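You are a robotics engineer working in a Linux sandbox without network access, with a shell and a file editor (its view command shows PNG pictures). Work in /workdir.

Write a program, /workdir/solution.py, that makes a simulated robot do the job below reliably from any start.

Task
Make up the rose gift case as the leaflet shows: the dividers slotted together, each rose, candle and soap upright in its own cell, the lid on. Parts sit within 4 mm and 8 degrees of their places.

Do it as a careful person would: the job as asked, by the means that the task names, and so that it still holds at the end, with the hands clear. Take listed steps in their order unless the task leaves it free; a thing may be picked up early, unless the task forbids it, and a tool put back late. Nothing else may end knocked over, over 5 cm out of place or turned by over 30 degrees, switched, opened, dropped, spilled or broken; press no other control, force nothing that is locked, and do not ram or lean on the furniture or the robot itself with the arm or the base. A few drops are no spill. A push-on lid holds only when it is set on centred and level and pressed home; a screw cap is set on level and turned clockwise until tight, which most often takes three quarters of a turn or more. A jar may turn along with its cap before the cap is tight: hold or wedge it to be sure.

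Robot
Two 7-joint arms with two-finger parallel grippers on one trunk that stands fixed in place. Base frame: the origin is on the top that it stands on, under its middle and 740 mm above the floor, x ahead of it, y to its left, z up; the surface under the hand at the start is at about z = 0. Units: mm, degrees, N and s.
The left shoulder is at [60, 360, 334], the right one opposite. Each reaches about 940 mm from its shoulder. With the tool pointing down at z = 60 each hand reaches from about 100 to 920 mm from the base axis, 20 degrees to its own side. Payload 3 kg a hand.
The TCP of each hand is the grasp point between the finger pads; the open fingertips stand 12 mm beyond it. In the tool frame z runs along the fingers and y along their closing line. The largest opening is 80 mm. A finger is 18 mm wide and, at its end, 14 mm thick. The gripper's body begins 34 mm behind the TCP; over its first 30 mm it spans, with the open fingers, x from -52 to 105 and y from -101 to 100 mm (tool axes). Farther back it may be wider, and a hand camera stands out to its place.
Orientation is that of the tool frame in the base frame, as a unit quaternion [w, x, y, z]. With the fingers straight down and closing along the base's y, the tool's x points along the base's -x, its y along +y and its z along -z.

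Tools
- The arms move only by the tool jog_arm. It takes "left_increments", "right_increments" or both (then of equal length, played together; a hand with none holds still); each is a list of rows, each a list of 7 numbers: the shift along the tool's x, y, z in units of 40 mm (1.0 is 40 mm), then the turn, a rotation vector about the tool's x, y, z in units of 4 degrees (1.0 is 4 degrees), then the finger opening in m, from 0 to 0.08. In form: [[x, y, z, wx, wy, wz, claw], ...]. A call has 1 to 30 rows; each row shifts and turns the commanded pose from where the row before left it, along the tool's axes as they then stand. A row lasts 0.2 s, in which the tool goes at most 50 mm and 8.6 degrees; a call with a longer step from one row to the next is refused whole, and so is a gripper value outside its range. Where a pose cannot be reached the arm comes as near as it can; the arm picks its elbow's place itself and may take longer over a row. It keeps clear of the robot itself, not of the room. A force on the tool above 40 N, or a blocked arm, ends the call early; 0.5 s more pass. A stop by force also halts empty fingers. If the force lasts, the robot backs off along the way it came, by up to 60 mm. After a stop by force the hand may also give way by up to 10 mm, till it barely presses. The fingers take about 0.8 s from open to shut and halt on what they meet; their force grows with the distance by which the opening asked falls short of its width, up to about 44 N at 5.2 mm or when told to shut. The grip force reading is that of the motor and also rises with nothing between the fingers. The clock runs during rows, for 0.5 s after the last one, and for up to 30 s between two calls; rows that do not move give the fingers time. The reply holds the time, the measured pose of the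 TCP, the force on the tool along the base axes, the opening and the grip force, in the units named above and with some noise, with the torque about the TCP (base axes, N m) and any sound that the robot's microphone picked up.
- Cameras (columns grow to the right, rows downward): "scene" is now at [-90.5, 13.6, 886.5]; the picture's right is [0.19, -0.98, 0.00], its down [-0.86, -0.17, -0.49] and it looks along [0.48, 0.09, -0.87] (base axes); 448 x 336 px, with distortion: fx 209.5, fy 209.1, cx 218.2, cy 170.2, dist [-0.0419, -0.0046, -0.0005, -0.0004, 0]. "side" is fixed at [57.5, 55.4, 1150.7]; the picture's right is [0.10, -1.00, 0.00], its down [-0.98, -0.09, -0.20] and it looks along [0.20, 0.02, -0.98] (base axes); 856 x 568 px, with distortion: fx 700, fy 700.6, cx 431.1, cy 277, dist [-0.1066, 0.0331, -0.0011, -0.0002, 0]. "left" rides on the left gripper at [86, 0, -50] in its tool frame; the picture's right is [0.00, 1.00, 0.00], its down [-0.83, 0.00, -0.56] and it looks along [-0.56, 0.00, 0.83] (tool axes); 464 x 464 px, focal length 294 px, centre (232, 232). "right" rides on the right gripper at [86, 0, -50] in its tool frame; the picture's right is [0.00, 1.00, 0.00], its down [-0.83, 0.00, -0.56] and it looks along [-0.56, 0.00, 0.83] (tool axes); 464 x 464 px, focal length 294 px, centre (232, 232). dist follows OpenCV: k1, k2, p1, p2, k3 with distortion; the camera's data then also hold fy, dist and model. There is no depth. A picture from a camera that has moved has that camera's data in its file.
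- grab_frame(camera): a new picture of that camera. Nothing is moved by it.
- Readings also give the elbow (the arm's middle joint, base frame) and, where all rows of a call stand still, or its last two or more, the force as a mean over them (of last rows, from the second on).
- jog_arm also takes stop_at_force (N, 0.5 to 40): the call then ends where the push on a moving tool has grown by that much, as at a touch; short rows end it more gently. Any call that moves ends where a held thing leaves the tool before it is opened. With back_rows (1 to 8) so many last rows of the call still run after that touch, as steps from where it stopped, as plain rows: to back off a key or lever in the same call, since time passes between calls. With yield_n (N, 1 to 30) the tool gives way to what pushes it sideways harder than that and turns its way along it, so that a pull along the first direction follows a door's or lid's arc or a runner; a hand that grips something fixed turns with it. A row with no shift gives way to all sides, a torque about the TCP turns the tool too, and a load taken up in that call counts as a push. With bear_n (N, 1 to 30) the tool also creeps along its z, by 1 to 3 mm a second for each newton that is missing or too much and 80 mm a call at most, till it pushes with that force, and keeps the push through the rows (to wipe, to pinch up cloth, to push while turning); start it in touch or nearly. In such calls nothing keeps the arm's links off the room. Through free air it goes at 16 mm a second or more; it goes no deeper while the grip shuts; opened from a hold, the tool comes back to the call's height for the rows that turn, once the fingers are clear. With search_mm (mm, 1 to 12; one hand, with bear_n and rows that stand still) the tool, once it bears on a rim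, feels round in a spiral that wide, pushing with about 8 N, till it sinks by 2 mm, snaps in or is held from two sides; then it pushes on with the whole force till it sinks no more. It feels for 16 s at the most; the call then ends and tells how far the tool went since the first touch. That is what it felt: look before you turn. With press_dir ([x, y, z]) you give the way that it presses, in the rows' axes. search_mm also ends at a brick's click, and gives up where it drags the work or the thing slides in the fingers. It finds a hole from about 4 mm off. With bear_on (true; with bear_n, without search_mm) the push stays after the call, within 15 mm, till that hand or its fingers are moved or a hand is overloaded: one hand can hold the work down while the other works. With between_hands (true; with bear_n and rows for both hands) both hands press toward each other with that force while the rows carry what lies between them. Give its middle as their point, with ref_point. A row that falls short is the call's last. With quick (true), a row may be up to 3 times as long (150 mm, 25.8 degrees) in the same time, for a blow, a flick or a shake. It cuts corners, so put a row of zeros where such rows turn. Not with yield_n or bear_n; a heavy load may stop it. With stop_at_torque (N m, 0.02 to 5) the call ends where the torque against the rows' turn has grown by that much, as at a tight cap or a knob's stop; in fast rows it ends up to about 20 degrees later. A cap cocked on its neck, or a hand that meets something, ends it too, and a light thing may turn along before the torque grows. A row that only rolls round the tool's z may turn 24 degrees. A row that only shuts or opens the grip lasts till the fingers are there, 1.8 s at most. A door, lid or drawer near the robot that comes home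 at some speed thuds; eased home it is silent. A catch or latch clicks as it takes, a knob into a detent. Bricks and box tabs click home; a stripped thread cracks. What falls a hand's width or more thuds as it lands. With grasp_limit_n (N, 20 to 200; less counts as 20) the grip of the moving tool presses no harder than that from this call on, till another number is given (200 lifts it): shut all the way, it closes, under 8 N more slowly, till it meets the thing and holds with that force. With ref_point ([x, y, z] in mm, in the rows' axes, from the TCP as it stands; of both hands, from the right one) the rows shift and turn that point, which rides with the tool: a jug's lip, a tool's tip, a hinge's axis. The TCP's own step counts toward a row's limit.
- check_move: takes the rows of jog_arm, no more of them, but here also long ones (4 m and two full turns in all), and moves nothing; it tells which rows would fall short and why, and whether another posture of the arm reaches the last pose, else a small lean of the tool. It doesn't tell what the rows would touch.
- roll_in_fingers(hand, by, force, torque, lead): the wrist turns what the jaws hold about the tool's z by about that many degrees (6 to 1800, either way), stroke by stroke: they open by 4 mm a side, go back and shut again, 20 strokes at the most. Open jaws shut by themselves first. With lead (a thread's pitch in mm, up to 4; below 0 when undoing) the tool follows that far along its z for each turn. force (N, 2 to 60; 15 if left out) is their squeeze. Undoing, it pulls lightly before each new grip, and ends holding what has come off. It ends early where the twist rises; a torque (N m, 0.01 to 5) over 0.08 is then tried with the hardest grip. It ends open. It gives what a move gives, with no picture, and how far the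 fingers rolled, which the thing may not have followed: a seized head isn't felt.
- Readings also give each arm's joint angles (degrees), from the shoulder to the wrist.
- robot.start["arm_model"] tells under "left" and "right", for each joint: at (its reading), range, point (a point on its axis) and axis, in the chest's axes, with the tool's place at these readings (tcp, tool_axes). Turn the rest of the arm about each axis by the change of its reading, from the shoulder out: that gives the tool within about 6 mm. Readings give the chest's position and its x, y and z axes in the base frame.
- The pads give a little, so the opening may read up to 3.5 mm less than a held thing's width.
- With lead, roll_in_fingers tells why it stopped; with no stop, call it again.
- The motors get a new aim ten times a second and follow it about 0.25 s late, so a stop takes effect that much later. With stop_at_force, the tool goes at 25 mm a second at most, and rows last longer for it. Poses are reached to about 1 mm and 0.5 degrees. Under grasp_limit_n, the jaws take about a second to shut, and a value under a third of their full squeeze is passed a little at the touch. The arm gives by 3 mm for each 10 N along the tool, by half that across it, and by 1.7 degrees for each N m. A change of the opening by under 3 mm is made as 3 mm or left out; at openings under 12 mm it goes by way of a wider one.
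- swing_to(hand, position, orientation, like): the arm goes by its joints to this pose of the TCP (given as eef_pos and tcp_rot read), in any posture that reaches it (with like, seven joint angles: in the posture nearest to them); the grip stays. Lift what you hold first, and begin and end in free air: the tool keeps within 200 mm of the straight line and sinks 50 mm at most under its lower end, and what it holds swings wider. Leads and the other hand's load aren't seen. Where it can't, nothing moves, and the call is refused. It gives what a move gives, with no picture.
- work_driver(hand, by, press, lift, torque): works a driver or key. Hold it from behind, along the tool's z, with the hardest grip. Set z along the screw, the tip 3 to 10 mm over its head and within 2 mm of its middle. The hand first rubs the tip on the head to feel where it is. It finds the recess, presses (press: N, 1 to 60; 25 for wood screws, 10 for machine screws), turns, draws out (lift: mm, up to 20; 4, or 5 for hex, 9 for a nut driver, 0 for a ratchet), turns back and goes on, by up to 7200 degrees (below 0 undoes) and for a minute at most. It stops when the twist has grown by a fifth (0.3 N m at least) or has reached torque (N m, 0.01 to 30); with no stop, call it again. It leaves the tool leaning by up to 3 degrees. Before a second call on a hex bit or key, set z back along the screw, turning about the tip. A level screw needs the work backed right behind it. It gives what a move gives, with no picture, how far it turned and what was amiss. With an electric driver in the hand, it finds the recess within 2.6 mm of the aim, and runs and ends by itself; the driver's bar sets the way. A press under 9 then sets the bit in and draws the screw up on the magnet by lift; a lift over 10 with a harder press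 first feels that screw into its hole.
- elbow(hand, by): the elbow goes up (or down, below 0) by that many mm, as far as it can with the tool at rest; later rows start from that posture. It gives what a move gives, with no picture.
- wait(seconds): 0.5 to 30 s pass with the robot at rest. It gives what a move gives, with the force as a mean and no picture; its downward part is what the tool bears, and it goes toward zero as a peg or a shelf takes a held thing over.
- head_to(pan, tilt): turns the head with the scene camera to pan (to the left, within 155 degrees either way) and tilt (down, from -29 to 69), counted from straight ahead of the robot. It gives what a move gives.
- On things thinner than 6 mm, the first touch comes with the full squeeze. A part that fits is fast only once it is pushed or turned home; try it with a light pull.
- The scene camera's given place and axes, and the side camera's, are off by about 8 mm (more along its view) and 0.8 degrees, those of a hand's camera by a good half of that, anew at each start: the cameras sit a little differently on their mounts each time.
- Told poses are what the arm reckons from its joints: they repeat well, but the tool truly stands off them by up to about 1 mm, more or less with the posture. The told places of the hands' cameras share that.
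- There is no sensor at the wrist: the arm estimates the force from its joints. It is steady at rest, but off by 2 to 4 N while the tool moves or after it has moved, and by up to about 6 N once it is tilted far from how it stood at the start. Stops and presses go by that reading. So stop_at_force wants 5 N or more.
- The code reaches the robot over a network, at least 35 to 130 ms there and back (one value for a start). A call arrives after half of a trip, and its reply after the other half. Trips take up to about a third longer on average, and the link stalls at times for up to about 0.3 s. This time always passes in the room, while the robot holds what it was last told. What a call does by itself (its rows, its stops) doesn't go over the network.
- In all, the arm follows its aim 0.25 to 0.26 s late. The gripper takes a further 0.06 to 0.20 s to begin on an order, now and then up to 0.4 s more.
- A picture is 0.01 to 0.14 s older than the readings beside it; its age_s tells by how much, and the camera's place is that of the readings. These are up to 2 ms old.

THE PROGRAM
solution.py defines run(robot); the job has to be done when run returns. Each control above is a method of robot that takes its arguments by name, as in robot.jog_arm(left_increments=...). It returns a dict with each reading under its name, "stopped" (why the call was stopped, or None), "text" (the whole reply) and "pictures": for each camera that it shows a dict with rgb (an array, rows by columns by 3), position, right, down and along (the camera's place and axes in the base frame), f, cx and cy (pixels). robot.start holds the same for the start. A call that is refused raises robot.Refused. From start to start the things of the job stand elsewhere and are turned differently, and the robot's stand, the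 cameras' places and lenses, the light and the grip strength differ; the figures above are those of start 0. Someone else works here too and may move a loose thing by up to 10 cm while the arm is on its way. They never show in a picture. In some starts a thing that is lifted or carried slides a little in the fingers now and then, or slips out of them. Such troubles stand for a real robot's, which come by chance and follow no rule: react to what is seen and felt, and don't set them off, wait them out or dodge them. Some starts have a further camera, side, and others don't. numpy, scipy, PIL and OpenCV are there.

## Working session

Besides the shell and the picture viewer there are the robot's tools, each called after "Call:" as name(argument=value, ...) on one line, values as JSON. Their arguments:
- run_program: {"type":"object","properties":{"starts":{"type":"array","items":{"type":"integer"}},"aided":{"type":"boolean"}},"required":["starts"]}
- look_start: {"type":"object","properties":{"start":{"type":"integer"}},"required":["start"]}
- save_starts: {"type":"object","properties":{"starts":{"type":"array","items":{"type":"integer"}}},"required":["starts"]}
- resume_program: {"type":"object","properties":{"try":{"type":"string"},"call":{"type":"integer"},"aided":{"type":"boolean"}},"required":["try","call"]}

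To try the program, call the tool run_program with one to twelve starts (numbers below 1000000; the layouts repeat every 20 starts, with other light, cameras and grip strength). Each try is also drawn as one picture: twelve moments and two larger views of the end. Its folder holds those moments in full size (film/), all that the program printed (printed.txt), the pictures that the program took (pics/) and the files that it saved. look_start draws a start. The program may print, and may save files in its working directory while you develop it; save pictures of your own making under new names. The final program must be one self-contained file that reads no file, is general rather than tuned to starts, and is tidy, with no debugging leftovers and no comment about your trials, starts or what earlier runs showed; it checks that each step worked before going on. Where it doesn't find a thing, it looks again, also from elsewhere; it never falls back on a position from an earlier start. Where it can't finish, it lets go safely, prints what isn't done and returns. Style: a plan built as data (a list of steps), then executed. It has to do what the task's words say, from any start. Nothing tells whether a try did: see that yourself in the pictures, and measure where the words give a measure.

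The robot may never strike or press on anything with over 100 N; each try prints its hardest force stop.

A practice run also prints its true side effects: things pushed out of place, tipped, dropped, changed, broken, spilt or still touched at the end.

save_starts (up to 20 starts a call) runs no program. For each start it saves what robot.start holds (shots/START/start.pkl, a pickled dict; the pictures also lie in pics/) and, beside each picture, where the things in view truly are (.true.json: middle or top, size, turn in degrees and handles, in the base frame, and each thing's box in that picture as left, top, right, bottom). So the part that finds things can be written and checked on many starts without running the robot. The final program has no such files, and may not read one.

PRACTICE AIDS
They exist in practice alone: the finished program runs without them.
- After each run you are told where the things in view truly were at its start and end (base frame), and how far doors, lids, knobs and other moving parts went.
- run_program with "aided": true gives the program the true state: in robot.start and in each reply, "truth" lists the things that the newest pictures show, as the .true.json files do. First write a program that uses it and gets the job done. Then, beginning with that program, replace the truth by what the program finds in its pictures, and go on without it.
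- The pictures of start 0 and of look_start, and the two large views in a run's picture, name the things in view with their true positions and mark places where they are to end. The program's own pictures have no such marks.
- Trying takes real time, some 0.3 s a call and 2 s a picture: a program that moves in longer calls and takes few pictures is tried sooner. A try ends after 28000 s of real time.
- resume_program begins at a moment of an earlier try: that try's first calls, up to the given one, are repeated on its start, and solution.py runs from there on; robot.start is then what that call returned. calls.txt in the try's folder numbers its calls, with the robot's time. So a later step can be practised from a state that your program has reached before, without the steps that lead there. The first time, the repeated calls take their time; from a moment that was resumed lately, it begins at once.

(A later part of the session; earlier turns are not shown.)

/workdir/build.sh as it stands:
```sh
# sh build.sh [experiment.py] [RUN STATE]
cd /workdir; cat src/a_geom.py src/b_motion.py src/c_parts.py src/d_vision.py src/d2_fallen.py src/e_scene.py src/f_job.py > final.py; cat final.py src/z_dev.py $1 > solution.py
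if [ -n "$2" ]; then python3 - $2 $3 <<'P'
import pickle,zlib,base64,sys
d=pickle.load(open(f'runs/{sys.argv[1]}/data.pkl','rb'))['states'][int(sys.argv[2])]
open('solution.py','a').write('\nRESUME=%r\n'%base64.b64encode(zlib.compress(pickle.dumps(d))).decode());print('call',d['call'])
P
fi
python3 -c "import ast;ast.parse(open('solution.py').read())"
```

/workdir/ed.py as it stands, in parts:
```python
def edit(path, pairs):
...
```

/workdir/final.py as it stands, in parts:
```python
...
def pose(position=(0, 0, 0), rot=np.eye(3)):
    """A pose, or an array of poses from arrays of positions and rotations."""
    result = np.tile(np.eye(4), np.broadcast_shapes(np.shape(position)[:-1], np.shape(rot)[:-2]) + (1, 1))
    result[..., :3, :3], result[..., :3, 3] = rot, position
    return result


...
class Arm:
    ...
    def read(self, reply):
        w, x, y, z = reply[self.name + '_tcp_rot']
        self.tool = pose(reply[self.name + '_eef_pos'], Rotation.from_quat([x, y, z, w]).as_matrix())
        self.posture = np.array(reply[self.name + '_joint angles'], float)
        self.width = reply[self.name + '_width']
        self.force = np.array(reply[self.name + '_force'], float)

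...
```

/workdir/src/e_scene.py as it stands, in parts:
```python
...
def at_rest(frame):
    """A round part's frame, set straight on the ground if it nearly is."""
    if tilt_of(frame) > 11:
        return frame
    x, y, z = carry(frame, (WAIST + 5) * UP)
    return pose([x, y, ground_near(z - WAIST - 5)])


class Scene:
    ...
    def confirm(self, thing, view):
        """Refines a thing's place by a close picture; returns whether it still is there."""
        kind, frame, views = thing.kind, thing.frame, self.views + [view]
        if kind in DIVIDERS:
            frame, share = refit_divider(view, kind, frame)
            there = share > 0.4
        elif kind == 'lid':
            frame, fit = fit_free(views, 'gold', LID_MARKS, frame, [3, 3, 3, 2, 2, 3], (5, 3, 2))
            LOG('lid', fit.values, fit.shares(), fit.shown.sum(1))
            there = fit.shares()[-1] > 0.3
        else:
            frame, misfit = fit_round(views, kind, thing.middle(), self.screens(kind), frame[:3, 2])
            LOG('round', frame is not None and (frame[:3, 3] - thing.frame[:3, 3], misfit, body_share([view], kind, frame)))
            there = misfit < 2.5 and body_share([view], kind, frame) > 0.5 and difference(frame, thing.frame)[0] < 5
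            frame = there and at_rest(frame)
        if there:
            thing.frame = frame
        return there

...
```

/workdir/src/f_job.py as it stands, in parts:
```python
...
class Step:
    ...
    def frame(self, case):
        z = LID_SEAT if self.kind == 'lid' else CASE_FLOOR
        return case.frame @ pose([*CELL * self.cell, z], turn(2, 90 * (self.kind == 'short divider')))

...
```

```bash
cd /workdir; cat src/d2_fallen.py; cat src/c_parts.py; sed -n 1,119p src/a_geom.py
```

```text
# ---------------------------------------------------------------- finding a part that has fallen

class Clues:
    """What some pictures show of a kind of part past some solids: its tints, and the edges beside them."""

    def __init__(self, views, kind, hidden):
        self.views, self.images = views, []
        for view in views:
            field = edge_field(np.log(view.rgb + 8), 0.05)
            body, foot = view.mask(*BODY_TINTS[kind]), view.mask(*FOOT_TINTS[kind])
            field *= cv2.dilate(body + foot, np.ones((5, 5), np.uint8))
            layers = np.dstack([field.real, field.imag, body, foot, np.ones_like(body)])
            self.images.append(np.float32(layers * view.clear_of(hidden)[..., None]))

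    def at(self, lines):
        """How much an edge runs along some lines, and the body's and the foot's tint there.

        `lines(view)` gives rows of points, their directions, and how well that view ought to show them."""
        total = due = 0
        for view, image in zip(self.views, self.images):
            points, directions, weights = lines(view)
            pixels = view.project(points)
            across = unit(view.project(points + directions) - pixels) @ [1j, -1]
            values = sample(image, pixels)
            values[..., 1] = ((values[..., 0] - 1j * values[..., 1]) * across ** 2).real
            total, due = total + weights * values[..., 1:], due + weights
        return total[..., :3] / np.maximum(total[..., 3:], 0.7 * np.maximum(due, 0.5))

    def rate(self, pattern, frames):
        """How well a pattern agrees with the pictures in each of some frames."""
        ratings = []
        for some in np.array_split(frames, len(frames) // 2000 + 1):
            found = self.at(lambda view: lines_of(pattern, some, view.eye))
            ratings.append((found * pattern.reshape(-1, *pattern.shape[-2:])[0, :, 6:]).sum((1, 2)))
        return np.concatenate(ratings)

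    def climb(self, pattern, frame, spread):
        """The best frame near some frame, with its rating; `spread` is the size of the first steps."""
        random, middle = np.random.default_rng(0), pattern[..., :3].reshape(-1, 3).mean(0) * UP
        for scale in np.geomspace(1, 0.1, 10):
            steps = random.normal(0, scale, (150, 6)) * spread * (random.random((150, 6)) < 0.5)
            turns = Rotation.from_rotvec(steps[:, 3:], degrees=True).as_matrix()
            frames = np.vstack([[frame], frame @ about(middle, pose(steps[:, :3], turns))])
            ratings = self.rate(pattern, frames)
            frame = frames[ratings.argmax()]
        return ratings.max(), frame


def lines_of(pattern, frames, eye):
    """A pattern's points and directions in some frames, and how well an eye sees each of them.

    A round part has a pattern for each angle of view. Of a divider, what faces away or is seen edge on is hidden."""
    rots = frames[:, :3, :3]
    eyes = np.einsum('nij,ni->nj', rots, eye - frames[:, :3, 3])
    if pattern.ndim == 3:
        sights, weights = unit(eyes - WAIST * UP), 1
        rots = rots @ turn(2, bearing(sights.T))
        pattern = pattern[np.round(np.arccos(sights[:, 2]) / np.pi * (len(pattern) - 1)).astype(int)]
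    else:
        sights = unit(eyes - DIVIDER_HEIGHT / 2 * UP)[:, None, 1:]
        sides = np.sign(pattern[:, 1:3] - (0, DIVIDER_HEIGHT / 2))
        weights = np.where(sides[:, 0] == 0, 3 * sights[..., 0] ** 2, 4 * (sights * sides).max(-1) - 0.5)
        weights = np.float32(weights.clip(0, 1))[..., None]
    rots = rots.transpose(0, 2, 1)
    return pattern[..., :3] @ rots + frames[:, None, :3, 3], pattern[..., 3:6] @ rots, weights


def traits(xs, ys, zs, along=UP, edge=0.0, body=0.0, foot=0.0):
    """Rows of a pattern: a grid of points, the direction of an edge there, and what each clue counts for in all."""
    points = np.array(list(product(xs, ys, zs)), float)
    return np.c_[points, np.tile([*along, *np.divide([edge, body, foot], len(points))], (len(points), 1))]


def divider_pattern(kind):
    half, faces, lengthwise = DIVIDERS[kind], np.array([-0.5, 0.5]) * DIVIDER_THICKNESS, (1, 0, 0)
    slots, slotted, whole = ((CELL[0], (16, 21), (5, 10)) if kind == 'long divider' else (CELL[1], (5, 10), (16, 21)))
    slots = np.add.outer([-slots / 2, slots / 2], faces).ravel()
    return np.vstack([
        traits(np.linspace(5 - half, half - 5, 10), faces, (0, DIVIDER_HEIGHT), lengthwise, edge=0.6),
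        traits((-half - 6, half + 6), faces, (0, DIVIDER_HEIGHT), lengthwise, edge=-0.15),
        traits((-half, half), (0,), (6, 13, 20), edge=0.2),
        traits(slots, (0,), slotted, edge=0.2), traits(slots, (0,), whole, edge=-0.1),
        traits((10 - half, -60, -45, -10, 10, 45, 60, half - 10), (0,), (13,), lengthwise, edge=-0.15, body=0.2)])


def straight_edges(view):
    """The long straight edges in a picture, each as the lines of sight to its two ends."""
    gray = np.uint8(np.clip(80 * np.log(view.rgb + 8).mean(2) - 200, 0, 255))
    ends = np.reshape(cv2.createLineSegmentDetector().detect(gray)[0], (-1, 2, 2))
    ends = ends[norm(ends[:, 0] - ends[:, 1]) > 30]
    return np.insert((ends - view.centre) / view.focal, 2, 1, axis=2) @ view.camera[:3, :3].T


def low_lines(clues, count=30):
    """Frames whose x axes lie along the straight edges, low and about level, that several pictures agree on."""
    lines = []
    for (first, sights), (second, others) in permutations([(view, straight_edges(view)) for view in clues.views], 2):
        normals = np.cross(others[:, 0], others[:, 1])
        depths = normals @ (second.eye - first.eye) / (sights @ normals.T + 1e-9)
        lines.append((first.eye + depths[..., None] * sights[:, :, None]).transpose(0, 2, 1, 3).reshape(-1, 2, 3))
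    lines = np.vstack(lines)
    spans = lines[:, 1] - lines[:, 0]
    lines = lines[(np.abs(lines[..., 2] - 35) < 38).all(1) & (np.abs(unit(spans)[:, 2]) < 0.45) & (norm(spans) < 195)]
    if not len(lines):
        raise Trouble('no straight edge is to be seen')
    middles, along, frames = lines.mean(1), unit(lines[:, 1] - lines[:, 0]), []
    points = np.linspace(lines[:, 0], lines[:, 1], 10, axis=1)
    ratings = clues.at(lambda _: (points, along[:, None], 1))[..., 0].mean(1)
    while not frames or len(frames) < count and ratings.max() > 0.4:
        k = ratings.argmax()
        across = unit(np.cross(UP, along[k]))
        frames.append(pose(middles[k], np.c_[along[k], across, np.cross(along[k], across)]))
        ratings[(norm(np.cross(lines - middles[k], along[k])).max(1) < 3) & (norm(middles - middles[k]) < 90)] = 0
    return frames


def spot_fallen_divider(views, kind, hidden):
    """The rating and the frame of what is most like a divider that may stand, lean or lie anyhow."""
    clues, pattern, guesses = Clues(views, kind, hidden), divider_pattern(kind), []
    around = np.array([pose((shift, 0, 0), turn(0, roll)) @ pose(-z * UP)
                       for shift, roll, z in product(range(-78, 80, 4), range(0, 360, 10), (0, DIVIDER_HEIGHT))])
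    for line in low_lines(clues):
        frames = line @ around
        frames = frames[(frames @ (*middle_of(kind), 1))[:, 2] > -2]
        ratings = clues.rate(pattern, frames)
        guesses.append((ratings.max(), frames[ratings.argmax()]))
    turned = about(middle_of(kind), pose(rot=turn(0, np.array([0, 180]))))
    return top_rated([clues.climb(pattern, frame, [2, 1.5, 1.5, 5, 1, 1])
                      for _, guess in top_rated(guesses)[:6] for frame in guess @ turned])[0]


def top_rated(pairs):
    return sorted(pairs, key=lambda pair: -pair[0])


def round_pattern(kind, angle, count=32):
    """A round part as it shows to an eye on the side of its x axis, at an angle to its z axis."""
    points = np.vstack([circle_points(radius, z, 48) for z, radius in PROFILES[kind]])
    seen = (points - WAIST * UP) @ turn(1, angle)
    flat = np.float32(seen[:, :2] / (220 - seen[:, 2:]))
    hull = np.pad(cv2.convexHull(flat, returnPoints=False).ravel(), (0, 1), 'wrap')
    run = np.r_[0, np.cumsum(norm(np.diff(flat[hull], axis=0)))]
    line = np.array([np.interp(np.linspace(0, run[-1], 3 * count), run, each) for each in points[hull].T]).T
    edge = np.c_[line[1::3], unit(line[2::3] - line[::3]), np.tile([0.8 / count, 0, 0], (count, 1))]
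    inside = np.c_[0.7 * line[::6] + 0.3 * WAIST * UP, np.tile([*UP, 0, 0.4 / count, 0.4 / count], (count // 2, 1))]
    band = (9, 13) if kind == 'candle' else (3, 8)
    return np.vstack([edge, inside, traits((np.interp(band[1], *PROFILES[kind].T),), (-6, 0, 6), band, foot=0.25),
                      traits((18,), (-8, 0, 8), (24, 32), foot=-0.25)])


def spot_fallen_round(views, kind, layers, hidden):
    """The rating and the frame of what is most like a round part with its middle in one of some layers of points."""
    clues, found = Clues(views, kind, hidden), []
    pattern = np.array([round_pattern(kind, angle) for angle in range(0, 181, 4)])
    for tilt, places in product((0, 30, 85, 180), layers):
        rots = turn(2, np.arange(0, 360, 30 if 0 < tilt < 180 else 360)) @ turn(0, tilt)
        frames = (pose(places[:, None], rots) @ pose(-WAIST * UP)).reshape(-1, 4, 4)
        found.append(clues.climb(pattern, frames[clues.rate(pattern, frames).argmax()], [2.5, 2.5, 2.5, 9, 9, 0]))
    rating, frame = top_rated(found)[0]

    def misfit(way_up):
        return min(fit_round(views, kind, carry(way_up, WAIST * UP), hidden, way_up[:3, 2])[1], 9) - 0.08 * way_up[2, 2]

    if not FOOT_TINTS[kind]:  # then only its outline tells its ends apart
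        frame = min(frame, frame @ pose(PROFILES[kind][-1, 0] * UP, turn(0, 180)), key=misfit)
    return rating, frame


# ---------------------------------------------------------------- the parts
# Each part's frame stands in the middle of its foot, with x along its length.

MAT_TOP = 8.0
CASE_INSIDE, CASE_RIM, CASE_FOOT = (90.0, 81.0), (97.2, 88.2), (104.0, 95.0)
CASE_TOP, CASE_FLOOR = 31.0, 5.5
CELL = np.array([61.0, 55.0])
DIVIDERS = {'long divider': 93.0, 'short divider': 84.0}  # half lengths
DIVIDER_HEIGHT, DIVIDER_THICKNESS = 26.0, 3.0
DIVIDER_END = np.array([(-1.3, 0), (0, 3), (0, 23), (-1.3, 26)])  # the corners of an end, along and up
HOLDER_PLACE = 55.0  # a loose divider stands in two blocks, this far from its middle
LID_SIDES, LID_FRAME, LID_TOP = (103.0, 94.0), (101.7, 92.7), 57.0
KNOB_RADIUS, KNOB_TOP = 11.0, 80.0
LEAFLET_HALF, LEAFLET_TOP, LEAFLET_LEAN = 210.0, 265.0, 0.55
ROSE = [(0, 13.3), (11, 15.5), (22, 18.5), (30, 19.6), (36, 19.2), (40.5, 17.4), (43, 14)]
ROSE_SHOULDER = 33.0
PROFILES = {  # heights and radii of the round parts
    'red rose': np.array(ROSE), 'white rose': np.array(ROSE), 'candle': np.array([(0, 18.2), (38.5, 19.3)]),
    'soap': np.array([(0, 17.9), (2.4, 20.1), (31.7, 20.7), (36.4, 17.6)])}
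WAIST = 20.0  # about half the height of each of them


def ground_near(z):
    """The height of a mat or of the table, whichever a foot that is seen at some height stands on."""
    return MAT_TOP if z > 4.5 else 0.0


def circle_points(radius, z, count):
    return carry(pose(z * UP), turn(2, np.arange(count) * 360 / count)[:, :, 0] * radius)


def middle_of(kind):
    return UP * (WAIST if kind in PROFILES else DIVIDER_HEIGHT / 2 if kind in DIVIDERS else 0)


def surface_points(kind):
    """Points that cover a part closely enough for no finger to fit between them."""
    if kind in PROFILES:
        heights, radii = PROFILES[kind].T
        rings = [circle_points(np.interp(z, heights, radii), z, 14) for z in np.linspace(0, heights[-1], 6)]
        return np.vstack(rings + [circle_points(7, z, 4) for z in heights[[0, -1]]])
    if kind in DIVIDERS:
        return np.vstack([ring_points((DIVIDERS[kind], DIVIDER_THICKNESS / 2), z, 7)
                          for z in np.linspace(0, DIVIDER_HEIGHT, 3)])
    if kind == 'holder':
        return np.vstack([sheet_points((12, 7), 9, 5) + (x, 0, 0) for x in (-HOLDER_PLACE, HOLDER_PLACE)])
    if kind == 'case':
        return np.vstack([ring_points(CASE_INSIDE, CASE_TOP, 7), ring_points(CASE_RIM, CASE_TOP, 7),
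                          ring_points(CASE_FOOT, 14, 7), sheet_points(CASE_INSIDE, CASE_FLOOR, 12)])
    if kind == 'lid':
        return np.vstack([sheet_points(LID_SIDES, LID_TOP, 11), circle_points(KNOB_RADIUS, KNOB_TOP, 8)]
                         + [ring_points(LID_SIDES, z, 11) for z in np.linspace(0, LID_TOP, 6)])
    return np.vstack([line_points((z * LEAFLET_LEAN, -LEAFLET_HALF, z), (z * LEAFLET_LEAN, LEAFLET_HALF, z), 13)
                      for z in np.linspace(0, LEAFLET_TOP, 24)])


@dataclass(eq=False)
class Thing:
    kind: str
    frame: np.ndarray
    step: object = None  # the step for which it was set in the case
    fallen: bool = False  # whether it is where it has to be cleared away from

    def middle(self):
        return carry(self.frame, middle_of(self.kind))

    def points(self):
        return carry(self.frame, surface_points(self.kind))

    def solids(self):
        """Convex pieces, each given by points, that cover the thing."""
        if self.kind != 'case':
            return [self.points()]
        rings = [corners(CASE_INSIDE, CASE_FLOOR), corners(CASE_INSIDE, CASE_TOP), corners(CASE_RIM, CASE_TOP),
                 corners(CASE_FOOT, 14), corners(CASE_FOOT, 0)]
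        return [carry(self.frame, np.vstack([ring[[k - 1, k]] for ring in rings])) for k in range(4)]
"""Makes up the rose gift case with two arms, seeing through the cameras on their hands.

Lengths are in mm. Angles are in degrees unless a name or a comment says otherwise.
A pose is a 4 x 4 matrix in the base frame.
"""
from contextlib import suppress
from copy import copy
from dataclasses import dataclass, replace
from itertools import permutations, product, repeat

import cv2
import numpy as np
from scipy.spatial import cKDTree
from scipy.spatial.transform import Rotation

UP = np.array([0.0, 0.0, 1.0])
CAMERA = np.array([86.0, 0.0, -50.0])  # in the tool's frame


class Trouble(Exception):
    """A step did not work out; it may be tried again after a new look."""


# ---------------------------------------------------------------- geometry

def turn(axis, degrees):
    """Rotation matrices about a coordinate axis (0, 1 or 2), for one angle or an array of them."""
    angle = np.radians(degrees)
    i, j = (axis + 1) % 3, (axis + 2) % 3
    rot = np.zeros(np.shape(angle) + (3, 3))
    rot[..., axis, axis] = 1
    rot[..., i, i] = rot[..., j, j] = np.cos(angle)
    rot[..., j, i] = np.sin(angle)
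    rot[..., i, j] = -np.sin(angle)
    return rot


def pose(position=(0, 0, 0), rot=np.eye(3)):
    """A pose, or an array of poses from arrays of positions and rotations."""
    result = np.tile(np.eye(4), np.broadcast_shapes(np.shape(position)[:-1], np.shape(rot)[:-2]) + (1, 1))
    result[..., :3, :3], result[..., :3, 3] = rot, position
    return result


def small_pose(six):
    """A pose from a shift and a rotation vector in degrees."""
    return pose(six[:3], cv2.Rodrigues(np.radians(np.asarray(six[3:6], float)))[0])


def about(point, change):
    """A change of pose, or an array of them, made about a point instead of the origin."""
    return pose(point) @ change @ pose(np.negative(point))


def inverse(frame):
    return pose(-frame[:3, :3].T @ frame[:3, 3], frame[:3, :3].T)


def carry(frame, points):
    """Points given in a frame, as seen from outside it."""
    return np.asarray(points, float) @ frame[:3, :3].T + frame[:3, 3]


def shifted(frame, by):
    return pose(frame[:3, 3] + by, frame[:3, :3])


def rotation_vector(rot):
    return Rotation.from_matrix(rot).as_rotvec(degrees=True)


def difference(a, b):
    """The distance and the angle between two poses."""
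    return norm(a[:3, 3] - b[:3, 3]), norm(rotation_vector(a[:3, :3].T @ b[:3, :3]))


def between(a, b, share):
    rot = small_pose([0, 0, 0, *share * rotation_vector(a[:3, :3].T @ b[:3, :3])])[:3, :3]
    return pose(a[:3, 3] + share * (b[:3, 3] - a[:3, 3]), a[:3, :3] @ rot)


def norm(vectors):
    return np.sqrt(np.sum(np.square(vectors), axis=-1))


def unit(vectors):
    return vectors / np.maximum(norm(vectors), 1e-9)[..., None]


def bearing(vector):
    return np.degrees(np.arctan2(vector[1], vector[0]))


def yaw_of(frame):
    return bearing(frame[:3, 0])


def tilt_of(frame):
    return np.degrees(np.arccos(np.clip(frame[2, 2], -1, 1)))


def wrap(degrees, period=360):
    return (degrees + period / 2) % period - period / 2


def pointing_down(yaw, pitch=0.0):
    """The tool pointing down, its camera facing `yaw`; a pitch above 0 raises the camera's side."""
    return turn(2, yaw) @ np.diag([-1.0, 1.0, -1.0]) @ turn(1, pitch)


def facing(eye, target, yaw):
    """The tool's pose with its camera at `eye`, turned toward `yaw`, and `target` in sight clear of the fingers."""
    sight = unit(np.subtract(target, eye))
    across = turn(2, yaw)[:, 1]
    across = unit(across - (across @ sight) * sight)
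    rot = np.c_[np.cross(across, sight), across, sight] @ turn(1, 24)
    return pose(eye - rot @ CAMERA, rot)
```

```bash
cd /workdir; sed -n 1,330p src/d_vision.py
```

```text
# ---------------------------------------------------------------- pictures

TINTS = {  # 100 log(red / green) and 100 log(blue / green), which shade does not change
    'wood': (17, -27), 'mat': (21, -16), 'wax': (4, -14), 'white': (0, -2), 'slate': (-3, 10),
    'purple': (23, 43), 'red': (70, 10), 'green': (-30, -45), 'gold': (25, -60)}
BODY_TINTS = {'red rose': ('red',), 'white rose': ('white', 'wax'), 'candle': ('wax', 'white'), 'soap': ('purple',),
              **dict.fromkeys(DIVIDERS, ('wood',))}
FOOT_TINTS = {'red rose': ('green',), 'white rose': ('green',), 'candle': ('gold',), 'soap': (),
              **dict.fromkeys(DIVIDERS, ())}
TINTS_OF = {kind: BODY_TINTS[kind] + FOOT_TINTS[kind] for kind in BODY_TINTS}


def blurred(picture):
    return cv2.GaussianBlur(picture['rgb'].astype(np.float32), (0, 0), 0.7)


def tint_of(rgb):
    return 100 * np.log((rgb[..., ::2] + 4) / (rgb[..., 1:2] + 4))


def sample(image, pixels):
    """The values of an image at some pixels, 0 outside it."""
    grid = np.ascontiguousarray(pixels, np.float32)
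    grid = grid.reshape(len(grid), -1, 2)
    return cv2.remap(image, grid, None, cv2.INTER_LINEAR).reshape(pixels.shape[:-1] + image.shape[2:])


def edge_field(image, faint=0.04):
    """For each pixel, twice the angle of the slope there, as a complex number whose size is near 1 at a clear edge."""
    down, across = np.gradient(image, axis=(0, 1))
    slopes = (across + 1j * down) ** 2
    return slopes.sum(2) / (np.abs(slopes).sum(2) + faint ** 2)


class View:
    """A picture from the camera on a hand."""

    def __init__(self, picture, arm):
        self.arm, self.tool, self.width = arm, arm.tool, arm.width
        self.told = pose(picture['position'], np.array([picture[axis] for axis in ('right', 'down', 'along')]).T)
        self.focal, self.centre = picture['f'], np.array([picture['cx'], picture['cy']]) - 0.5
        self.rgb = blurred(picture)
        self.blue = self.rgb[..., 2].copy()
        self.gold = 30 * (np.sqrt(self.rgb[..., 1] + 4) - np.sqrt(self.blue + 4))
        self.tint = tint_of(self.rgb)
        self.refresh()

    def refresh(self):
        """Applies what is known of the camera's true place and colour cast."""
        self.camera = self.told @ small_pose(self.arm.lens)
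        self.eye = self.camera[:3, 3]
        gaps = norm(self.tint[..., None, :] - np.float32(self.arm.cast + np.array(list(TINTS.values()))))
        self.labels = gaps.argmin(-1).astype(np.uint8)
        fingers = self.covered([carry(self.tool, box_corners([box])) for box in finger_boxes(self.width)], 8)
        self.free = 1 - fingers

    def align(self, seen, true):
        """Shifts the camera so that what it shows at one pose comes to lie at another."""
        self.camera = true @ inverse(seen) @ self.camera
        self.eye = self.camera[:3, 3]

    def pixels(self, points):
        """Pixels of points that are given in the camera's frame."""
        return self.centre + self.focal * points[..., :2] / np.maximum(points[..., 2:], 1.0)

    def project(self, points):
        return self.pixels(carry(inverse(self.camera), points))

    def covered(self, solids, margin):
        """The pixels that some convex solids, given by their points, cover."""
        mask = np.zeros(self.blue.shape, np.uint8)
        for solid in solids:
            hull = cv2.convexHull(self.project(solid).clip(-4000, 4000).astype(np.int32))
            cv2.fillConvexPoly(mask, hull, 1)
            cv2.polylines(mask, [hull], True, 1, 2 * margin + 1)
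        return mask.astype(np.float32)

    def clear_of(self, solids):
        """The pixels that show neither the fingers nor some solids."""
        return self.free * (1 - self.covered(solids, 2))

    def mask(self, *tints):
        return np.float32([name in tints for name in TINTS])[self.labels]

    def shows(self, points):
        points = np.atleast_2d(points)
        return (sample(self.free, self.project(points)) > 0.99) & self.overlooks(points)

    def overlooks(self, points):
        """Whether some points are near enough, or seen steeply enough, to tell what stands there."""
        sights = self.eye - points
        return norm(sights[..., :2]) < np.maximum(1.15 * sights[..., 2], 250)


def colour_cast(views):
    """How far a camera shifts the tints, judged by the table top."""
    tints, cast = np.vstack([view.tint[::4, ::4].reshape(-1, 2) for view in views]), np.zeros(2)
    for _ in range(6):
        offsets = np.vstack([tints - TINTS['wood'], tints - TINTS['mat']])
        cast = np.median(offsets[norm(offsets - cast) < 6], axis=0)
    return cast


class Chart:
    """A grid over the table, onto which pictures are laid."""

    def __init__(self, step, low=(90.0, -800.0), high=(720.0, 800.0)):
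        self.step = step
        self.places = np.stack(np.meshgrid(*(np.arange(a, b, step) for a, b in zip(low, high)), indexing='ij'), -1)

    def lay(self, views, image_of, z, hidden=()):
        """The mean of some images over a level plane, and where any of them shows it past some solids."""
        points = np.dstack([self.places, np.full(self.places.shape[:2], z)])
        total, count = np.zeros((2,) + points.shape[:2], np.float32)
        for view in views:
            pixels = view.project(points)
            weight = sample(view.clear_of(hidden), pixels) * view.overlooks(points)
            total += weight * sample(image_of(view), pixels)
            count += weight
        return total / np.maximum(count, 1e-3), np.minimum(count, 1)

    def mean_over(self, layer, points):
        """For each place, the mean of a layer over some points laid out around that place."""
        cells = np.round(points[:, :2] / self.step).astype(int)
        reach = np.abs(cells).max(0)
        kernel = np.zeros(2 * reach + 1, np.float32)
        np.add.at(kernel, tuple((cells + reach).T), 1 / len(points))
        return cv2.filter2D(layer, -1, kernel, borderType=cv2.BORDER_CONSTANT)

    def best_places(self, rate, yaws, count=1, apart=25.0):
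        """The level frames that rate highest, with their ratings; `rate` gives a layer for each rotation."""
        ratings = np.array([rate(turn(2, yaw)) for yaw in yaws])
        best, found = ratings.max(0), []
        for _ in range(count):
            cell = np.unravel_index(best.argmax(), best.shape)
            found.append((best[cell], pose([*self.places[cell], 0], turn(2, yaws[ratings[:, *cell].argmax()]))))
            best[norm(self.places - self.places[cell]) < apart] = -np.inf
        return found


# ---------------------------------------------------------------- fitting parts with straight edges

ROUNDED = -1.0


def make_marks(points, along, outward, style=0.0):
    """Points on an edge of a part, each with the edge's direction and the way to its darker side.

    With a width as `style` they lie on a bright line instead; a ROUNDED edge is sharp only as a skyline."""
    points = np.atleast_2d(points)
    return np.c_[points, np.tile([*along, *outward, style], (len(points), 1))]


def rectangle_marks(half, z, sign=1, style=0.0):
    ends = corners(half, z)
    return np.vstack([make_marks(line_points(a, b, 4)[2:-2], unit(b - a), sign * np.cross(unit(b - a), UP), style)
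                      for a, b in zip(np.roll(ends, 1, axis=0), ends)])


def match_marks(view, image, free, seen, marks, reach):
    """Searches an image across each mark; `seen` is the part's pose in the camera's frame.

    Returns which marks are in sight, which of them were found, where, and their normals."""
    points, along, outward, style = np.split(marks, [3, 6, 9], axis=1)
    local = carry(seen, points)
    pixels = view.pixels(local)
    normals = unit(view.pixels(carry(seen, points + 0.5 * along)) - pixels)[:, ::-1] * [1, -1]
    normals[np.sum((view.pixels(carry(seen, points + 0.5 * outward)) - pixels) * normals, 1) < 0] *= -1
    offsets = np.arange(-reach, reach + 0.1, 0.25)

    def profile(shift):
        return sample(image, pixels[:, None] + (offsets + shift)[..., None] * normals[:, None])

    half = np.maximum(style * view.focal / np.maximum(local[:, 2:], 30) / 2, 1.0)
    crest = (profile(1 - half) + profile(half - 1) - profile(-1 - half) - profile(half + 1)) / 2
    strength = np.where(style > 0, crest, profile(-1.0) - profile(1.0))
    best = strength.argmax(1)
    middle = np.clip(best, 1, len(offsets) - 2)
    before, peak, after = (strength[np.arange(len(best)), middle + k] for k in (-1, 0, 1))
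    shifts = offsets[middle] + 0.125 * (before - after) / np.minimum(before - 2 * peak + after, -1e-6)
    shown = (local[:, 2] > 20) & (sample(free, pixels + np.array([-4, 4])[:, None, None] * normals).min(0) > 0.99)
    shown &= (style[:, 0] != ROUNDED) | (np.sum(outward @ seen[:3, :3].T * unit(local), 1) > 0.25)
    return shown, shown & (best == middle) & (peak > 6), pixels + shifts[:, None] * normals, normals


@dataclass
class Fit:
    values: np.ndarray
    shown: np.ndarray  # for each view and mark, whether the mark is in sight
    met: np.ndarray  # and whether it lies on an edge

    def shares(self):
        return self.met.sum(1) / np.maximum(self.shown.sum(1), 1)


def fit_marks(views, channel, marks, seen, spread, reaches, hidden=()):
    """Fits some values, which start at 0 and may be off by `spread`, so that marks lie on the edges seen.

    `seen(values, view)` is the part's pose in that view's camera frame."""
    values, spread = np.zeros(len(spread)), np.array(spread, float)
    frees = [view.clear_of(hidden) for view in views]

    def errors(x):
        return [np.sum((view.pixels(carry(seen(x, view), marks[:, :3])) - pixels) * normals, 1)
                for view, (_, _, pixels, normals) in zip(views, matches)]

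    for reach in reaches:
        matches = [match_marks(view, getattr(view, channel), free, seen(values, view), marks, reach)
                   for view, free in zip(views, frees)]
        used = np.concatenate([match[1] for match in matches])
        for _ in range(4):
            error = np.concatenate(errors(values))
            slopes = np.array([np.concatenate(errors(values + 0.01 * axis)) - error
                               for axis in np.eye(len(values))]) / 0.01
            weighted = slopes * used / (1 + (error / (0.25 * reach + 0.2)) ** 2)
            values = values - np.linalg.solve(weighted @ slopes.T + np.diag(spread ** -2.0),
                                              weighted @ error + values * spread ** -2.0)
    return Fit(values, np.array([match[0] for match in matches]),
               np.array([match[1] for match in matches]) & (np.abs(errors(values)) < 1.5))


def level_change(values):
    """A pose from a shift in x and y and a turn about z."""
    return pose([values[0], values[1], 0], turn(2, values[2]))


CASE_MARKS = np.vstack([rectangle_marks(np.add(CASE_RIM, 0.3), CASE_TOP, style=ROUNDED),
                        rectangle_marks(np.subtract(CASE_INSIDE, 0.3), CASE_TOP, -1)])
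LID_MARKS = np.vstack([rectangle_marks(LID_FRAME, z, style=2.5) for z in (3.2, LID_TOP - 1.8)])


def spot_case(views):
    """Where the case about is, by its white rim."""
    chart = Chart(3.0)
    blue, _ = chart.lay(views, lambda view: view.blue / (cv2.blur(view.blue, (41, 41)) + 10), CASE_TOP)
    inside, rim, outside = (ring_points(np.add(CASE_INSIDE, grown), 0, 2) for grown in (-9, 3.5, 13))

    def rate(rot):
        return 3 * chart.mean_over(blue, rim @ rot.T) - chart.mean_over(blue, np.vstack([inside, outside, outside])
                                                                         @ rot.T) * 3

    return chart.best_places(rate, np.arange(0, 180, 3))[0][1]


def both_ways(frame):
    """A frame and the same turned by a quarter, as a rough look may mistake a box's length for its width."""
    return [frame, frame @ pose(rot=turn(2, 90))]


def fit_level(views, marks, frame, spread, reaches, hidden=()):
    """Shifts and turns a part in its own plane until its marks lie on the edges seen."""
    fit = fit_marks(views, 'blue', marks, lambda x, view: inverse(view.camera) @ frame @ level_change(x),
                    spread, reaches, hidden)
    return frame @ level_change(fit.values), fit


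def fit_free(views, channel, marks, frame, spread, reaches, hidden=()):
    """As `fit_level`, but in all six ways that a part can move."""
    fit = fit_marks(views, channel, marks, lambda x, view: inverse(view.camera) @ frame @ small_pose(x),
                    spread, reaches, hidden)
    return frame @ small_pose(fit.values), fit


def best_fit(results):
    """Of some results that each end in a fit, the one with the most marks met."""
    return max(results, key=lambda result: result[-1].met.sum())


def refit_case(view, frame, hidden):
    """Where one close picture shows the case, or None if that is not within a few mm of a frame."""
    found, fit = fit_free([view], 'blue', CASE_MARKS, frame, [20, 20, 0.3, 0.1, 0.1, 10], (8, 4, 3, 3), hidden)
    along = np.abs(CASE_MARKS[:, 3]) > 0.5
    share = min(fit.met[0, sides].sum() / (fit.shown[0, sides].sum() + 8) for sides in (along, ~along))
    LOG('case', fit.values, share)
    return found if share > 0.5 and difference(found, frame)[0] < 6 else None


def fit_lens(views, guess):
    """The case's frame and the error of the camera's mounting, fitted together from a guess of that error; or None."""
    def seen(x, view):
        return inverse(view.told @ small_pose(guess + x[3:])) @ frame @ level_change(x)

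    for each in views:
        each.camera = each.told @ small_pose(guess)
    for frame in both_ways(spot_case(views[:2])):
        fit = fit_marks(views, 'blue', CASE_MARKS, seen, [20, 20, 10, 6, 6, 10, 1, 1, 1], (14, 10, 7, 5, 3, 2, 2))
        if fit.shares().min() > 0.8:
            return frame @ level_change(fit.values), guess + fit.values[3:]
    return None


def pad_marks(opening):
    """The marks on the edges of the finger pads that the camera sees, in the tool's frame."""
    edge, marks = opening / 2 + 9.4, []
    for side in (1, -1):
        marks += [make_marks(line_points((9, side * edge, -3), (9, side * edge, 8), 0.6), UP, (0, -side, 0)),
                  make_marks(line_points((9, side * (edge - 7), 10.1), (9, side * (edge - 1.5), 10.1), 0.3),
                             (0, 1, 0), -UP)]
    return np.vstack(marks)


def refine_lens(views):
    """The error of the camera's mounting, with what the case tells little of taken from where the fingers show."""
    view = copy(views[0])
    view.gray, view.free = np.mean([each.rgb.mean(2) for each in views], 0), np.ones_like(view.free)

    def change(x):
        return about(view.tool[:3, 3], pose(x[:3], turn(2, x[3])))

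    fit = fit_marks([view], 'gray', pad_marks(view.width), lambda x, _: inverse(view.camera) @ change(x) @ view.tool,
                    [3, 3, 3, 2], (10, 6, 3, 2))
    lens = inverse(view.told) @ inverse(change(fit.values)) @ view.camera
    LOG('pads', fit.values, fit.shares())
    return np.r_[lens[:3, 3], rotation_vector(lens[:3, :3])] if fit.shares()[0] > 0.8 else view.arm.lens


def spot_leaflet(views):
    """Where the leaflet's foot is, by its edge against the table."""
    chart = Chart(4.0, high=(760.0, 800.0))
    paper, seen = chart.lay(views, lambda view: view.mask('white', 'wax', 'slate'), 0)
    paper = (paper - 0.5) * seen
    sheet = sheet_points((12, LEAFLET_HALF - 4), 0, 4)
    beside = np.vstack([sheet_points((12, 10), 0, 4) + (16, side * (LEAFLET_HALF + 22), 0) for side in (1, -1)])

    def rate(rot):
        return (chart.mean_over(paper, (sheet + (14, 0, 0)) @ rot.T) - 0.2 * chart.mean_over(paper, beside @ rot.T)
                - chart.mean_over(paper, (sheet * (0.5, 1, 1) - (8, 0, 0)) @ rot.T))
```

```bash
cd /workdir; sed -n 330,590p src/d_vision.py
```

```text
    return chart.best_places(rate, np.arange(-20, 21, 2))[0]


def spot_lid(views, z):
    """Where the lid about is, by its gold frame and knob, if it stands at that height."""
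    chart = Chart(3.0)
    ridges, _ = chart.lay(views, lambda view: cv2.blur(view.gold, (3, 3)) - cv2.blur(view.gold, (15, 15)), z + LID_TOP)
    gold, _ = chart.lay(views, lambda view: view.mask('gold'), z + KNOB_TOP - 5)
    knob = chart.mean_over(gold, sheet_points((6, 6), 0, 3))
    frame = ring_points(LID_FRAME, 0, 2)
    rating, place = chart.best_places(lambda rot: chart.mean_over(ridges.clip(-10, 20), frame @ rot.T) / 15 + knob,
                                      np.arange(0, 180, 3))[0]
    return rating, shifted(place, z * UP)


def fit_lid(views, heights, tilts):
    """The frame of the lid, if some pictures show it near one of some heights and tilts; else None."""
    guesses = []
    for rating, rough in (spot_lid(views, z) for z in heights):
        if rating > 0.9 and all(view.shows(rough[:3, 3])[0] for view in views[:2]):
            guesses += [frame @ about(LID_TOP * UP, small_pose([0, 0, 0, *tilt, 0]))
                        for frame in both_ways(rough) for tilt in tilts]
    if not guesses:
        return None
    frame, fit = best_fit([fit_free(views, 'gold', LID_MARKS, guess, [10, 10, 6, 5, 5, 10], (11, 7, 4, 3, 2))
                           for guess in guesses])
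    LOG('lid', frame[:3, 3], tilt_of(frame), fit.met.sum(), fit.shown.sum())
    return frame if fit.met.sum() > max(0.5 * fit.shown.sum(), 150) else None


def edge_marks(half):
    """The marks along a divider's top edge, up to some distance from its middle."""
    return make_marks(line_points((-half, 0, DIVIDER_HEIGHT), (half, 0, DIVIDER_HEIGHT), 2),
                      (1, 0, 0), (0, 1, 0), DIVIDER_THICKNESS)


def spot_edges(views, z, hidden):
    """The rough frames of what may be dividers that stand at a height, by their bright top edges."""
    def ridges(view):
        crests = cv2.morphologyEx(np.log(view.blue + 10), cv2.MORPH_TOPHAT, np.ones((9, 9), np.uint8))
        return cv2.blur(np.minimum(crests, 0.5) * view.clear_of(hidden), (3, 3))

    chart, line = Chart(3.0, high=(600.0, 800.0)), line_points((-84, 0, 0), (84, 0, 0), 1)
    layer, _ = chart.lay(views, ridges, z + DIVIDER_HEIGHT)
    places = chart.best_places(lambda rot: chart.mean_over(layer, line @ rot.T), np.arange(0, 180, 3), count=12)
    return [shifted(frame, z * UP) for rating, frame in places if rating > 0.12]


def measure_divider(views, frame):
    """The divider whose top edge runs near a frame's x axis, if two pictures show all of it; else None."""
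    frame = fit_free(views, 'blue', edge_marks(60), frame, [0.1, 10, 2, 0.01, 0.01, 5], (7, 4, 3))[0]
    frame, marks, lit = pose([*frame[:2, 3], ground_near(frame[2, 3])], turn(2, yaw_of(frame))), edge_marks(140), []
    for view in views:
        own, fit = fit_level([view], edge_marks(60), frame, [0.1, 3, 1], (4, 2))
        if fit.met.mean() > 0.7:
            fit = fit_level([view], marks, own, [0.1, 0.3, 0.1], (2,))[1]
            lit.append(fit.met[0] - 0.5 * fit.shown[0])
    if len(lit) < 2:
        return None
    rating, kind, middle = max((np.mean(lit, 0)[np.abs(marks[:, 0] - middle) < half].sum(), kind, middle)
                               for kind, half in DIVIDERS.items() for middle in np.arange(-49.5, 50))
    return Thing(kind, frame @ pose((middle, 0, 0))) if 0.33 < rating / DIVIDERS[kind] else None


def near_end_shift(view, kind, frame, reach):
    """How far a divider that is seen edge on lies shifted along its length, or None if its end doesn't show."""
    eye = carry(inverse(frame), view.eye)
    end = np.sign(eye[0])
    outline_points = DIVIDER_END + (DIVIDERS[kind], 0)
    along, up = outline_points[np.argmax((outline_points[:, 0] - end * eye[0]) / (eye[2] - outline_points[:, 1]))]
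    shifts, window = np.arange(-reach, reach, 0.2), 7
    points = np.array([[(end * (along + shift), across, up) for shift in shifts] for across in (0, -3, 3)])
    pixels = view.project(carry(frame, points))
    middle, left, right = np.where(sample(view.free, pixels) > 0.99, sample(view.gold, pixels), np.nan)
    drops = [np.convolve(line, np.repeat([-1, 1], window) / window, 'valid')
             for line in (middle, (middle - np.maximum(left, right)).clip(0))]
    drops = np.nan_to_num(np.minimum(*drops))
    return end * (shifts[drops.argmax() + window] - 0.1) if drops.max() > 8 else None


def refit_divider(view, kind, frame):
    """The frame of a standing divider that is seen edge on, and the share of its edge that was found."""
    frame, fit = fit_level([view], edge_marks(DIVIDERS[kind] - 4), frame, [0.1, 4, 2], (14, 8, 4, 3))
    shift = near_end_shift(view, kind, frame, 18)
    LOG('divider', fit.values, fit.met.sum(), fit.shown.sum(), shift)
    return frame @ pose((shift or 0, 0, 0)), fit.shares()[0]


def fit_sunk_divider(views, kind, seat, hidden):
    """The frame of a divider in or on its grooves, or None. Either of its ends may be stuck on the rim."""
    half, guesses = DIVIDERS[kind], []
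    for lifts in ((0, 0), (10, 10), (25, 25), (25, 0), (0, 25)):
        guesses.append(seat @ pose(np.mean(lifts) * UP, turn(1, np.degrees((lifts[0] - lifts[1]) / (2 * half)))))
    frame, fit = best_fit([fit_free(views, 'blue', edge_marks(half - 8), guess, [0.1, 2, 6, 0.1, 4, 1], (6, 3, 2),
                                    hidden) for guess in guesses])
    LOG('sunk', (inverse(seat) @ frame)[:3, 3], rotation_vector((inverse(seat) @ frame)[:3, :3]), fit.shares(), fit.shown.sum(1))
    return frame if fit.shares().min() > 0.45 else None


# ---------------------------------------------------------------- fitting round parts

def spread_directions(count):
    heights = 1 - (np.arange(count) + 0.5) * 2 / count
    return turn(2, np.arange(count) * 137.508)[:, :, 0] * np.sqrt(1 - heights ** 2)[:, None] + heights[:, None] * UP


AXES = np.vstack([UP, spread_directions(900)])
STANDING_FIRST = 0.08 * (AXES[:, 2] < 1) + 0.15 * (AXES[:, 2] < -0.2)


def standing_along(axis, middle):
    """The frame of a round part with that axis and that middle."""
    rot = Rotation.align_vectors([axis], [UP])[0].as_matrix()
    return pose(middle - WAIST * axis, rot)


def outline(view, kind, middle, hidden=()):
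    """Planes through the camera that touch a round part near a place: rows of a normal and an offset."""
    sight = middle - view.eye
    across = standing_along(unit(sight), middle)[:3, :2].T
    rays, radii = turn(2, np.arange(0, 360, 6))[:, :2, 0], np.arange(0, 42, 0.4)
    pixels = view.project(middle + radii[:, None] * (rays @ across)[:, None])
    inside = sample(view.mask(*TINTS_OF[kind]), pixels)
    banded = sample(view.mask(*FOOT_TINTS[kind]), pixels)
    last = np.cumsum((inside + 2.5 * banded)[:, :-12] - 0.5, 1).argmax(1)
    others = view.mask(*{'red', 'purple', 'green'} - set(TINTS_OF[kind]))
    clear = sample(view.clear_of(hidden) * (1 - others), pixels) > 0.7
    each = np.arange(len(rays))
    good = (last > 15) & (last < len(radii) - 14) & clear[each, last] & clear[each, last + 7]
    good &= inside[each, last + 7] < 0.5
    extents = np.where(good, (radii[last] + 0.2) * (rays @ rays.T), -np.inf)
    farthest = extents.argmax(1)
    sure = (good & np.roll(good, 1) & np.roll(good, -1))[farthest] & (np.sum(rays * rays[farthest], 1) > 0.75)
    normals = unit(rays[sure] @ across * norm(sight) - extents.max(1)[sure, None] * unit(sight))
    return np.c_[normals, normals @ view.eye]


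def overhang(kind, cosines, above=0.0):
    """How far a round part, above some height, reaches from its middle at these cosines to its axis."""
    heights, radii = PROFILES[kind].T
    cosines = np.clip(cosines, -1, 1)[..., None]
    return ((np.maximum(heights, above) - WAIST) * cosines + radii * np.sqrt(1 - cosines ** 2)).max(-1)


def body_share(views, kind, frame):
    """How much of a round part's outline in sight, or of its well lit top, is filled with its body's tint."""
    points, shares = Thing(kind, frame).points(), []
    for part in (points, points[points[:, 2] > points[:, 2].max() - 9]):
        areas = [view.covered([part], 0) * view.free for view in views]
        filled = sum((area * view.mask(*BODY_TINTS[kind])).sum() for area, view in zip(areas, views))
        shares.append(filled / max(np.sum(areas), 1))
    return max(shares)


def side_share(views, kind, frame, z):
    """How much of a round part's side shows its body's tint at a height, or 0.5 if none of it is in sight."""
    shares = [0.5]
    normals = circle_points(1, 0, 24) @ frame[:3, :3].T
    points = carry(frame, z * UP) + normals * np.interp(z, *PROFILES[kind].T)
    for view in views:
        facing = view.shows(points) & (np.sum(unit(view.eye - points) * normals, 1) > 0.35)
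        shares += list(sample(view.mask(*BODY_TINTS[kind]), view.project(points))[facing])
    return np.mean(shares)


def fit_round(views, kind, middle, hidden, axis=None):
    """The frame of a round part near a place on the table or a mat, and its misfit in mm. Its axis may be known."""
    axes, bias = (AXES, STANDING_FIRST) if axis is None else (np.array([axis]), 0)
    shaded = 9.0 * bool(FOOT_TINTS[kind])  # so much of its foot may be missed
    frame, misfit = None, np.inf
    for _ in range(2):
        planes = np.vstack([outline(view, kind, middle, hidden) for view in views])
        count = len(planes)
        if count < 20:
            return None, np.inf
        planes = np.vstack([planes] + [(0, 0, -1, 0)] * 6)
        normals, room = planes[:, :3], planes[:, 3] - planes[:, :3] @ middle
        most = overhang(kind, axes @ normals.T)
        least = overhang(kind, axes @ normals.T, above=shaded)
        least[:, count:] = most[:, count:]
        most[:, count:] += MAT_TOP
        likeliest = np.where(np.arange(len(planes)) < count, most - 0.2 * (most - least), np.nan)
        shifts = np.zeros((len(axes), 3))
        for step in range(7):
            spans = room - shifts @ normals.T
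            errors = spans - np.clip(spans, least, most)
            errors += 0.35 * np.nan_to_num(spans - errors - likeliest)
            weights = 1 / (1 + errors ** 2 * (step > 0))
            weighted = weights[..., None] * normals
            shifts += np.linalg.solve(weighted.transpose(0, 2, 1) @ normals + 0.02 * np.eye(3),
                                      np.einsum('anj,an->aj', weighted, errors)[..., None])[..., 0]
        costs = bias - np.log(weights).mean(1)
        rated = []
        for k in distinct(axes, costs):
            frame = standing_along(axes[k], middle + shifts[k])
            banded = side_share(views, kind, frame, 8) - side_share(views, kind, frame, 28)
            rated.append((costs[k] + 0.3 * banded * bool(FOOT_TINTS[kind]), k))
        best = min(rated)[1]
        middle = middle + shifts[best]
        frame, misfit = standing_along(axes[best], middle), np.percentile(np.abs(errors[best]), 75)
    return frame, misfit


def distinct(axes, costs, count=4):
    """The cheapest axes that lie well apart."""
    costs, found = costs.copy(), []
    while len(found) < count and np.isfinite(costs).any():
        found.append(costs.argmin())
        costs[axes @ axes[found[-1]] > 0.8] = np.inf
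    return found


RINGS = {  # seen from above: the outline's height, radius and raggedness, the weight of rings within, the least rating
    'candle': (38.5, 19.3, 0.6, 0, 0.6), 'soap': (27, 21.2, 1.0, 0, 0.5),
    'red rose': (32, 19.4, 1.2, 0, 0.5), 'white rose': (32, 19.8, 1.2, 0.6, 0.29)}


def fit_in_cell(view, kind, place):
    """The frame of a round part that stands upright near a place, by a picture from about above; or None."""
    z, radius, ragged, within, least = RINGS[kind]
    steps = np.arange(-80, 81) * 0.4
    grid = np.stack(np.meshgrid(steps, steps, z), -1)[:, :, 0]
    pixels, radii = view.project(carry(place, grid)), norm(grid[..., :2])
    tinted = cv2.GaussianBlur(sample(view.mask(*BODY_TINTS[kind]), pixels), (0, 0), 3)
    image = np.log(sample(view.rgb, pixels) + 8) if 'white' in BODY_TINTS[kind] else tinted[..., None]
    slopes = edge_field(image)
    rim, inner = np.exp(-0.5 * ((radii - radius) / ragged) ** 2), ((radii > 3) & (radii < 17)) / (radii + 1)
    rings = ((1 - within) * rim / rim.sum() + within * inner / inner.sum()) * np.exp(
        2j * np.arctan2(grid[..., 1], grid[..., 0]))
    rating = sum(cv2.filter2D(part(slopes), -1, part(rings)) for part in (np.real, np.imag)) * (radii < 12)
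    best = np.unravel_index(rating.argmax(), rating.shape)
    filled = tinted[norm(grid - grid[best]) < 15].mean()
    LOG('in cell', kind, grid[best][:2], rating[best], filled)
    return place @ pose(grid[best] * (1, 1, 0)) if rating[best] > least and filled > 0.6 else None


def spot_rounds(views, kind, hidden, room):
    """The rough middles of the round parts of about a kind's tint that some views show past some solids."""
    chart = Chart(3.0, (90.0, room[0, 1] + 30), room[1, :2] - 30)
    disc = np.vstack([circle_points(radius, 0, 12) for radius in (3, 7, 11, 14)])
    layer, _ = chart.lay(views, lambda view: view.mask(*TINTS_OF[kind]), WAIST + 10, hidden)
    rating = chart.mean_over(layer, disc) - 0.7 * chart.mean_over(layer, circle_points(36, 0, 40))
    return [frame[:3, 3] + (WAIST + 6) * UP
            for value, frame in chart.best_places(lambda _: rating, [0], count=7, apart=32) if value > 0.4]


def pale_kind(views, middle, hidden):
    """Whether a pale part is a candle, smooth with a gold band, or the white rose, creased with a green foot."""
    creases, foot = [0.0], 0.0
    for view in views:
        near = view.covered([middle + 30 * spread_directions(60)], 0) * view.clear_of(hidden) > 0
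        light = np.log(view.blue + 10)
        pale = cv2.erode(view.mask('white', 'wax'), np.ones((5, 5), np.uint8)) > 0
        creases += list(np.abs(light - cv2.GaussianBlur(light, (0, 0), 1.5))[near & pale])
        foot += (view.mask('green') - view.mask('gold'))[near].sum() / max(near.sum(), 1) / len(views)
    return 'white rose' if np.median(creases) + 0.2 * foot > 0.02 else 'candle'
```

```bash
cd /workdir; python3 - <<'E'
exec(open('ed.py').read())
edit('src/e_scene.py',[("frame = there and at_rest(frame)","frame = there and at_rest(pose(frame[:3, 3], thing.frame[:3, :3]))")])
E
sh build.sh "" 023_start16 3; grep -n "state 8 \|state 9 \|state 10 \|state 11 " runs/019_start19/log.txt runs/019_start18/log.txt; sh lg.sh 019_start19 200 | sed -n '/state 8 /,/state 12 /p' | head -90
```

```text
call 926
runs/019_start19/log.txt:347:  state 8 call 322 
runs/019_start19/log.txt:367:  state 9 call 339 
runs/019_start19/log.txt:385:  state 10 call 354 
runs/019_start19/log.txt:403:  state 11 call 369 
runs/019_start18/log.txt:298:  state 8 call 295 
runs/019_start18/log.txt:320:  state 9 call 311 
runs/019_start18/log.txt:362:  state 10 call 352 
runs/019_start18/log.txt:385:  state 11 call 375 
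  state 8 call 322 
found [('red rose', 402.0, -152.0, 28.0, 0), ('soap', 494.0, -142.0, 28.0, 0), ('candle', 463.0, -49.0, 21.0, 97)]
closely [463.1 -49.1  20.1] 96.83 [ 0.7  0.7 -0.1]
choose 0 []
choose 0 []
choose 0 []
choose 0 []
TROUBLE neither hand can get at the candle 
===== candle at (-1, 0)
  state 9 call 339 
found [('red rose', 402.0, -152.0, 28.0, 0), ('soap', 493.0, -141.0, 28.0, 0), ('candle', 463.0, -49.0, 21.0, 97)]
closely [463.1 -48.9  19.7] 92.48 [ 0.6  0.8 -0. ]
choose 0 []
choose 0 []
choose 0 []
choose 0 []
TROUBLE neither hand can get at the candle 
===== candle at (-1, 0)
  state 10 call 354 
found [('red rose', 402.0, -152.0, 28.0, 0), ('soap', 494.0, -142.0, 28.0, 0), ('candle', 463.0, -49.0, 21.0, 97)]
closely [463.2 -48.9  19.9] 92.48 [ 0.6  0.8 -0. ]
choose 0 []
choose 0 []
choose 0 []
choose 0 []
TROUBLE neither hand can get at the candle 
===== candle at (-1, 0)
  state 11 call 369 
found [('red rose', 402.0, -152.0, 28.0, 0), ('soap', 493.0, -142.0, 28.0, 0), ('candle', 463.0, -49.0, 21.0, 97)]
closely [463.2 -48.9  20.1] 92.48 [ 0.6  0.8 -0. ]
choose 0 []
choose 0 []
choose 0 []
choose 0 []
TROUBLE neither hand can get at the candle 
===== candle at (-1, 0)
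  state 12 call 384 
```

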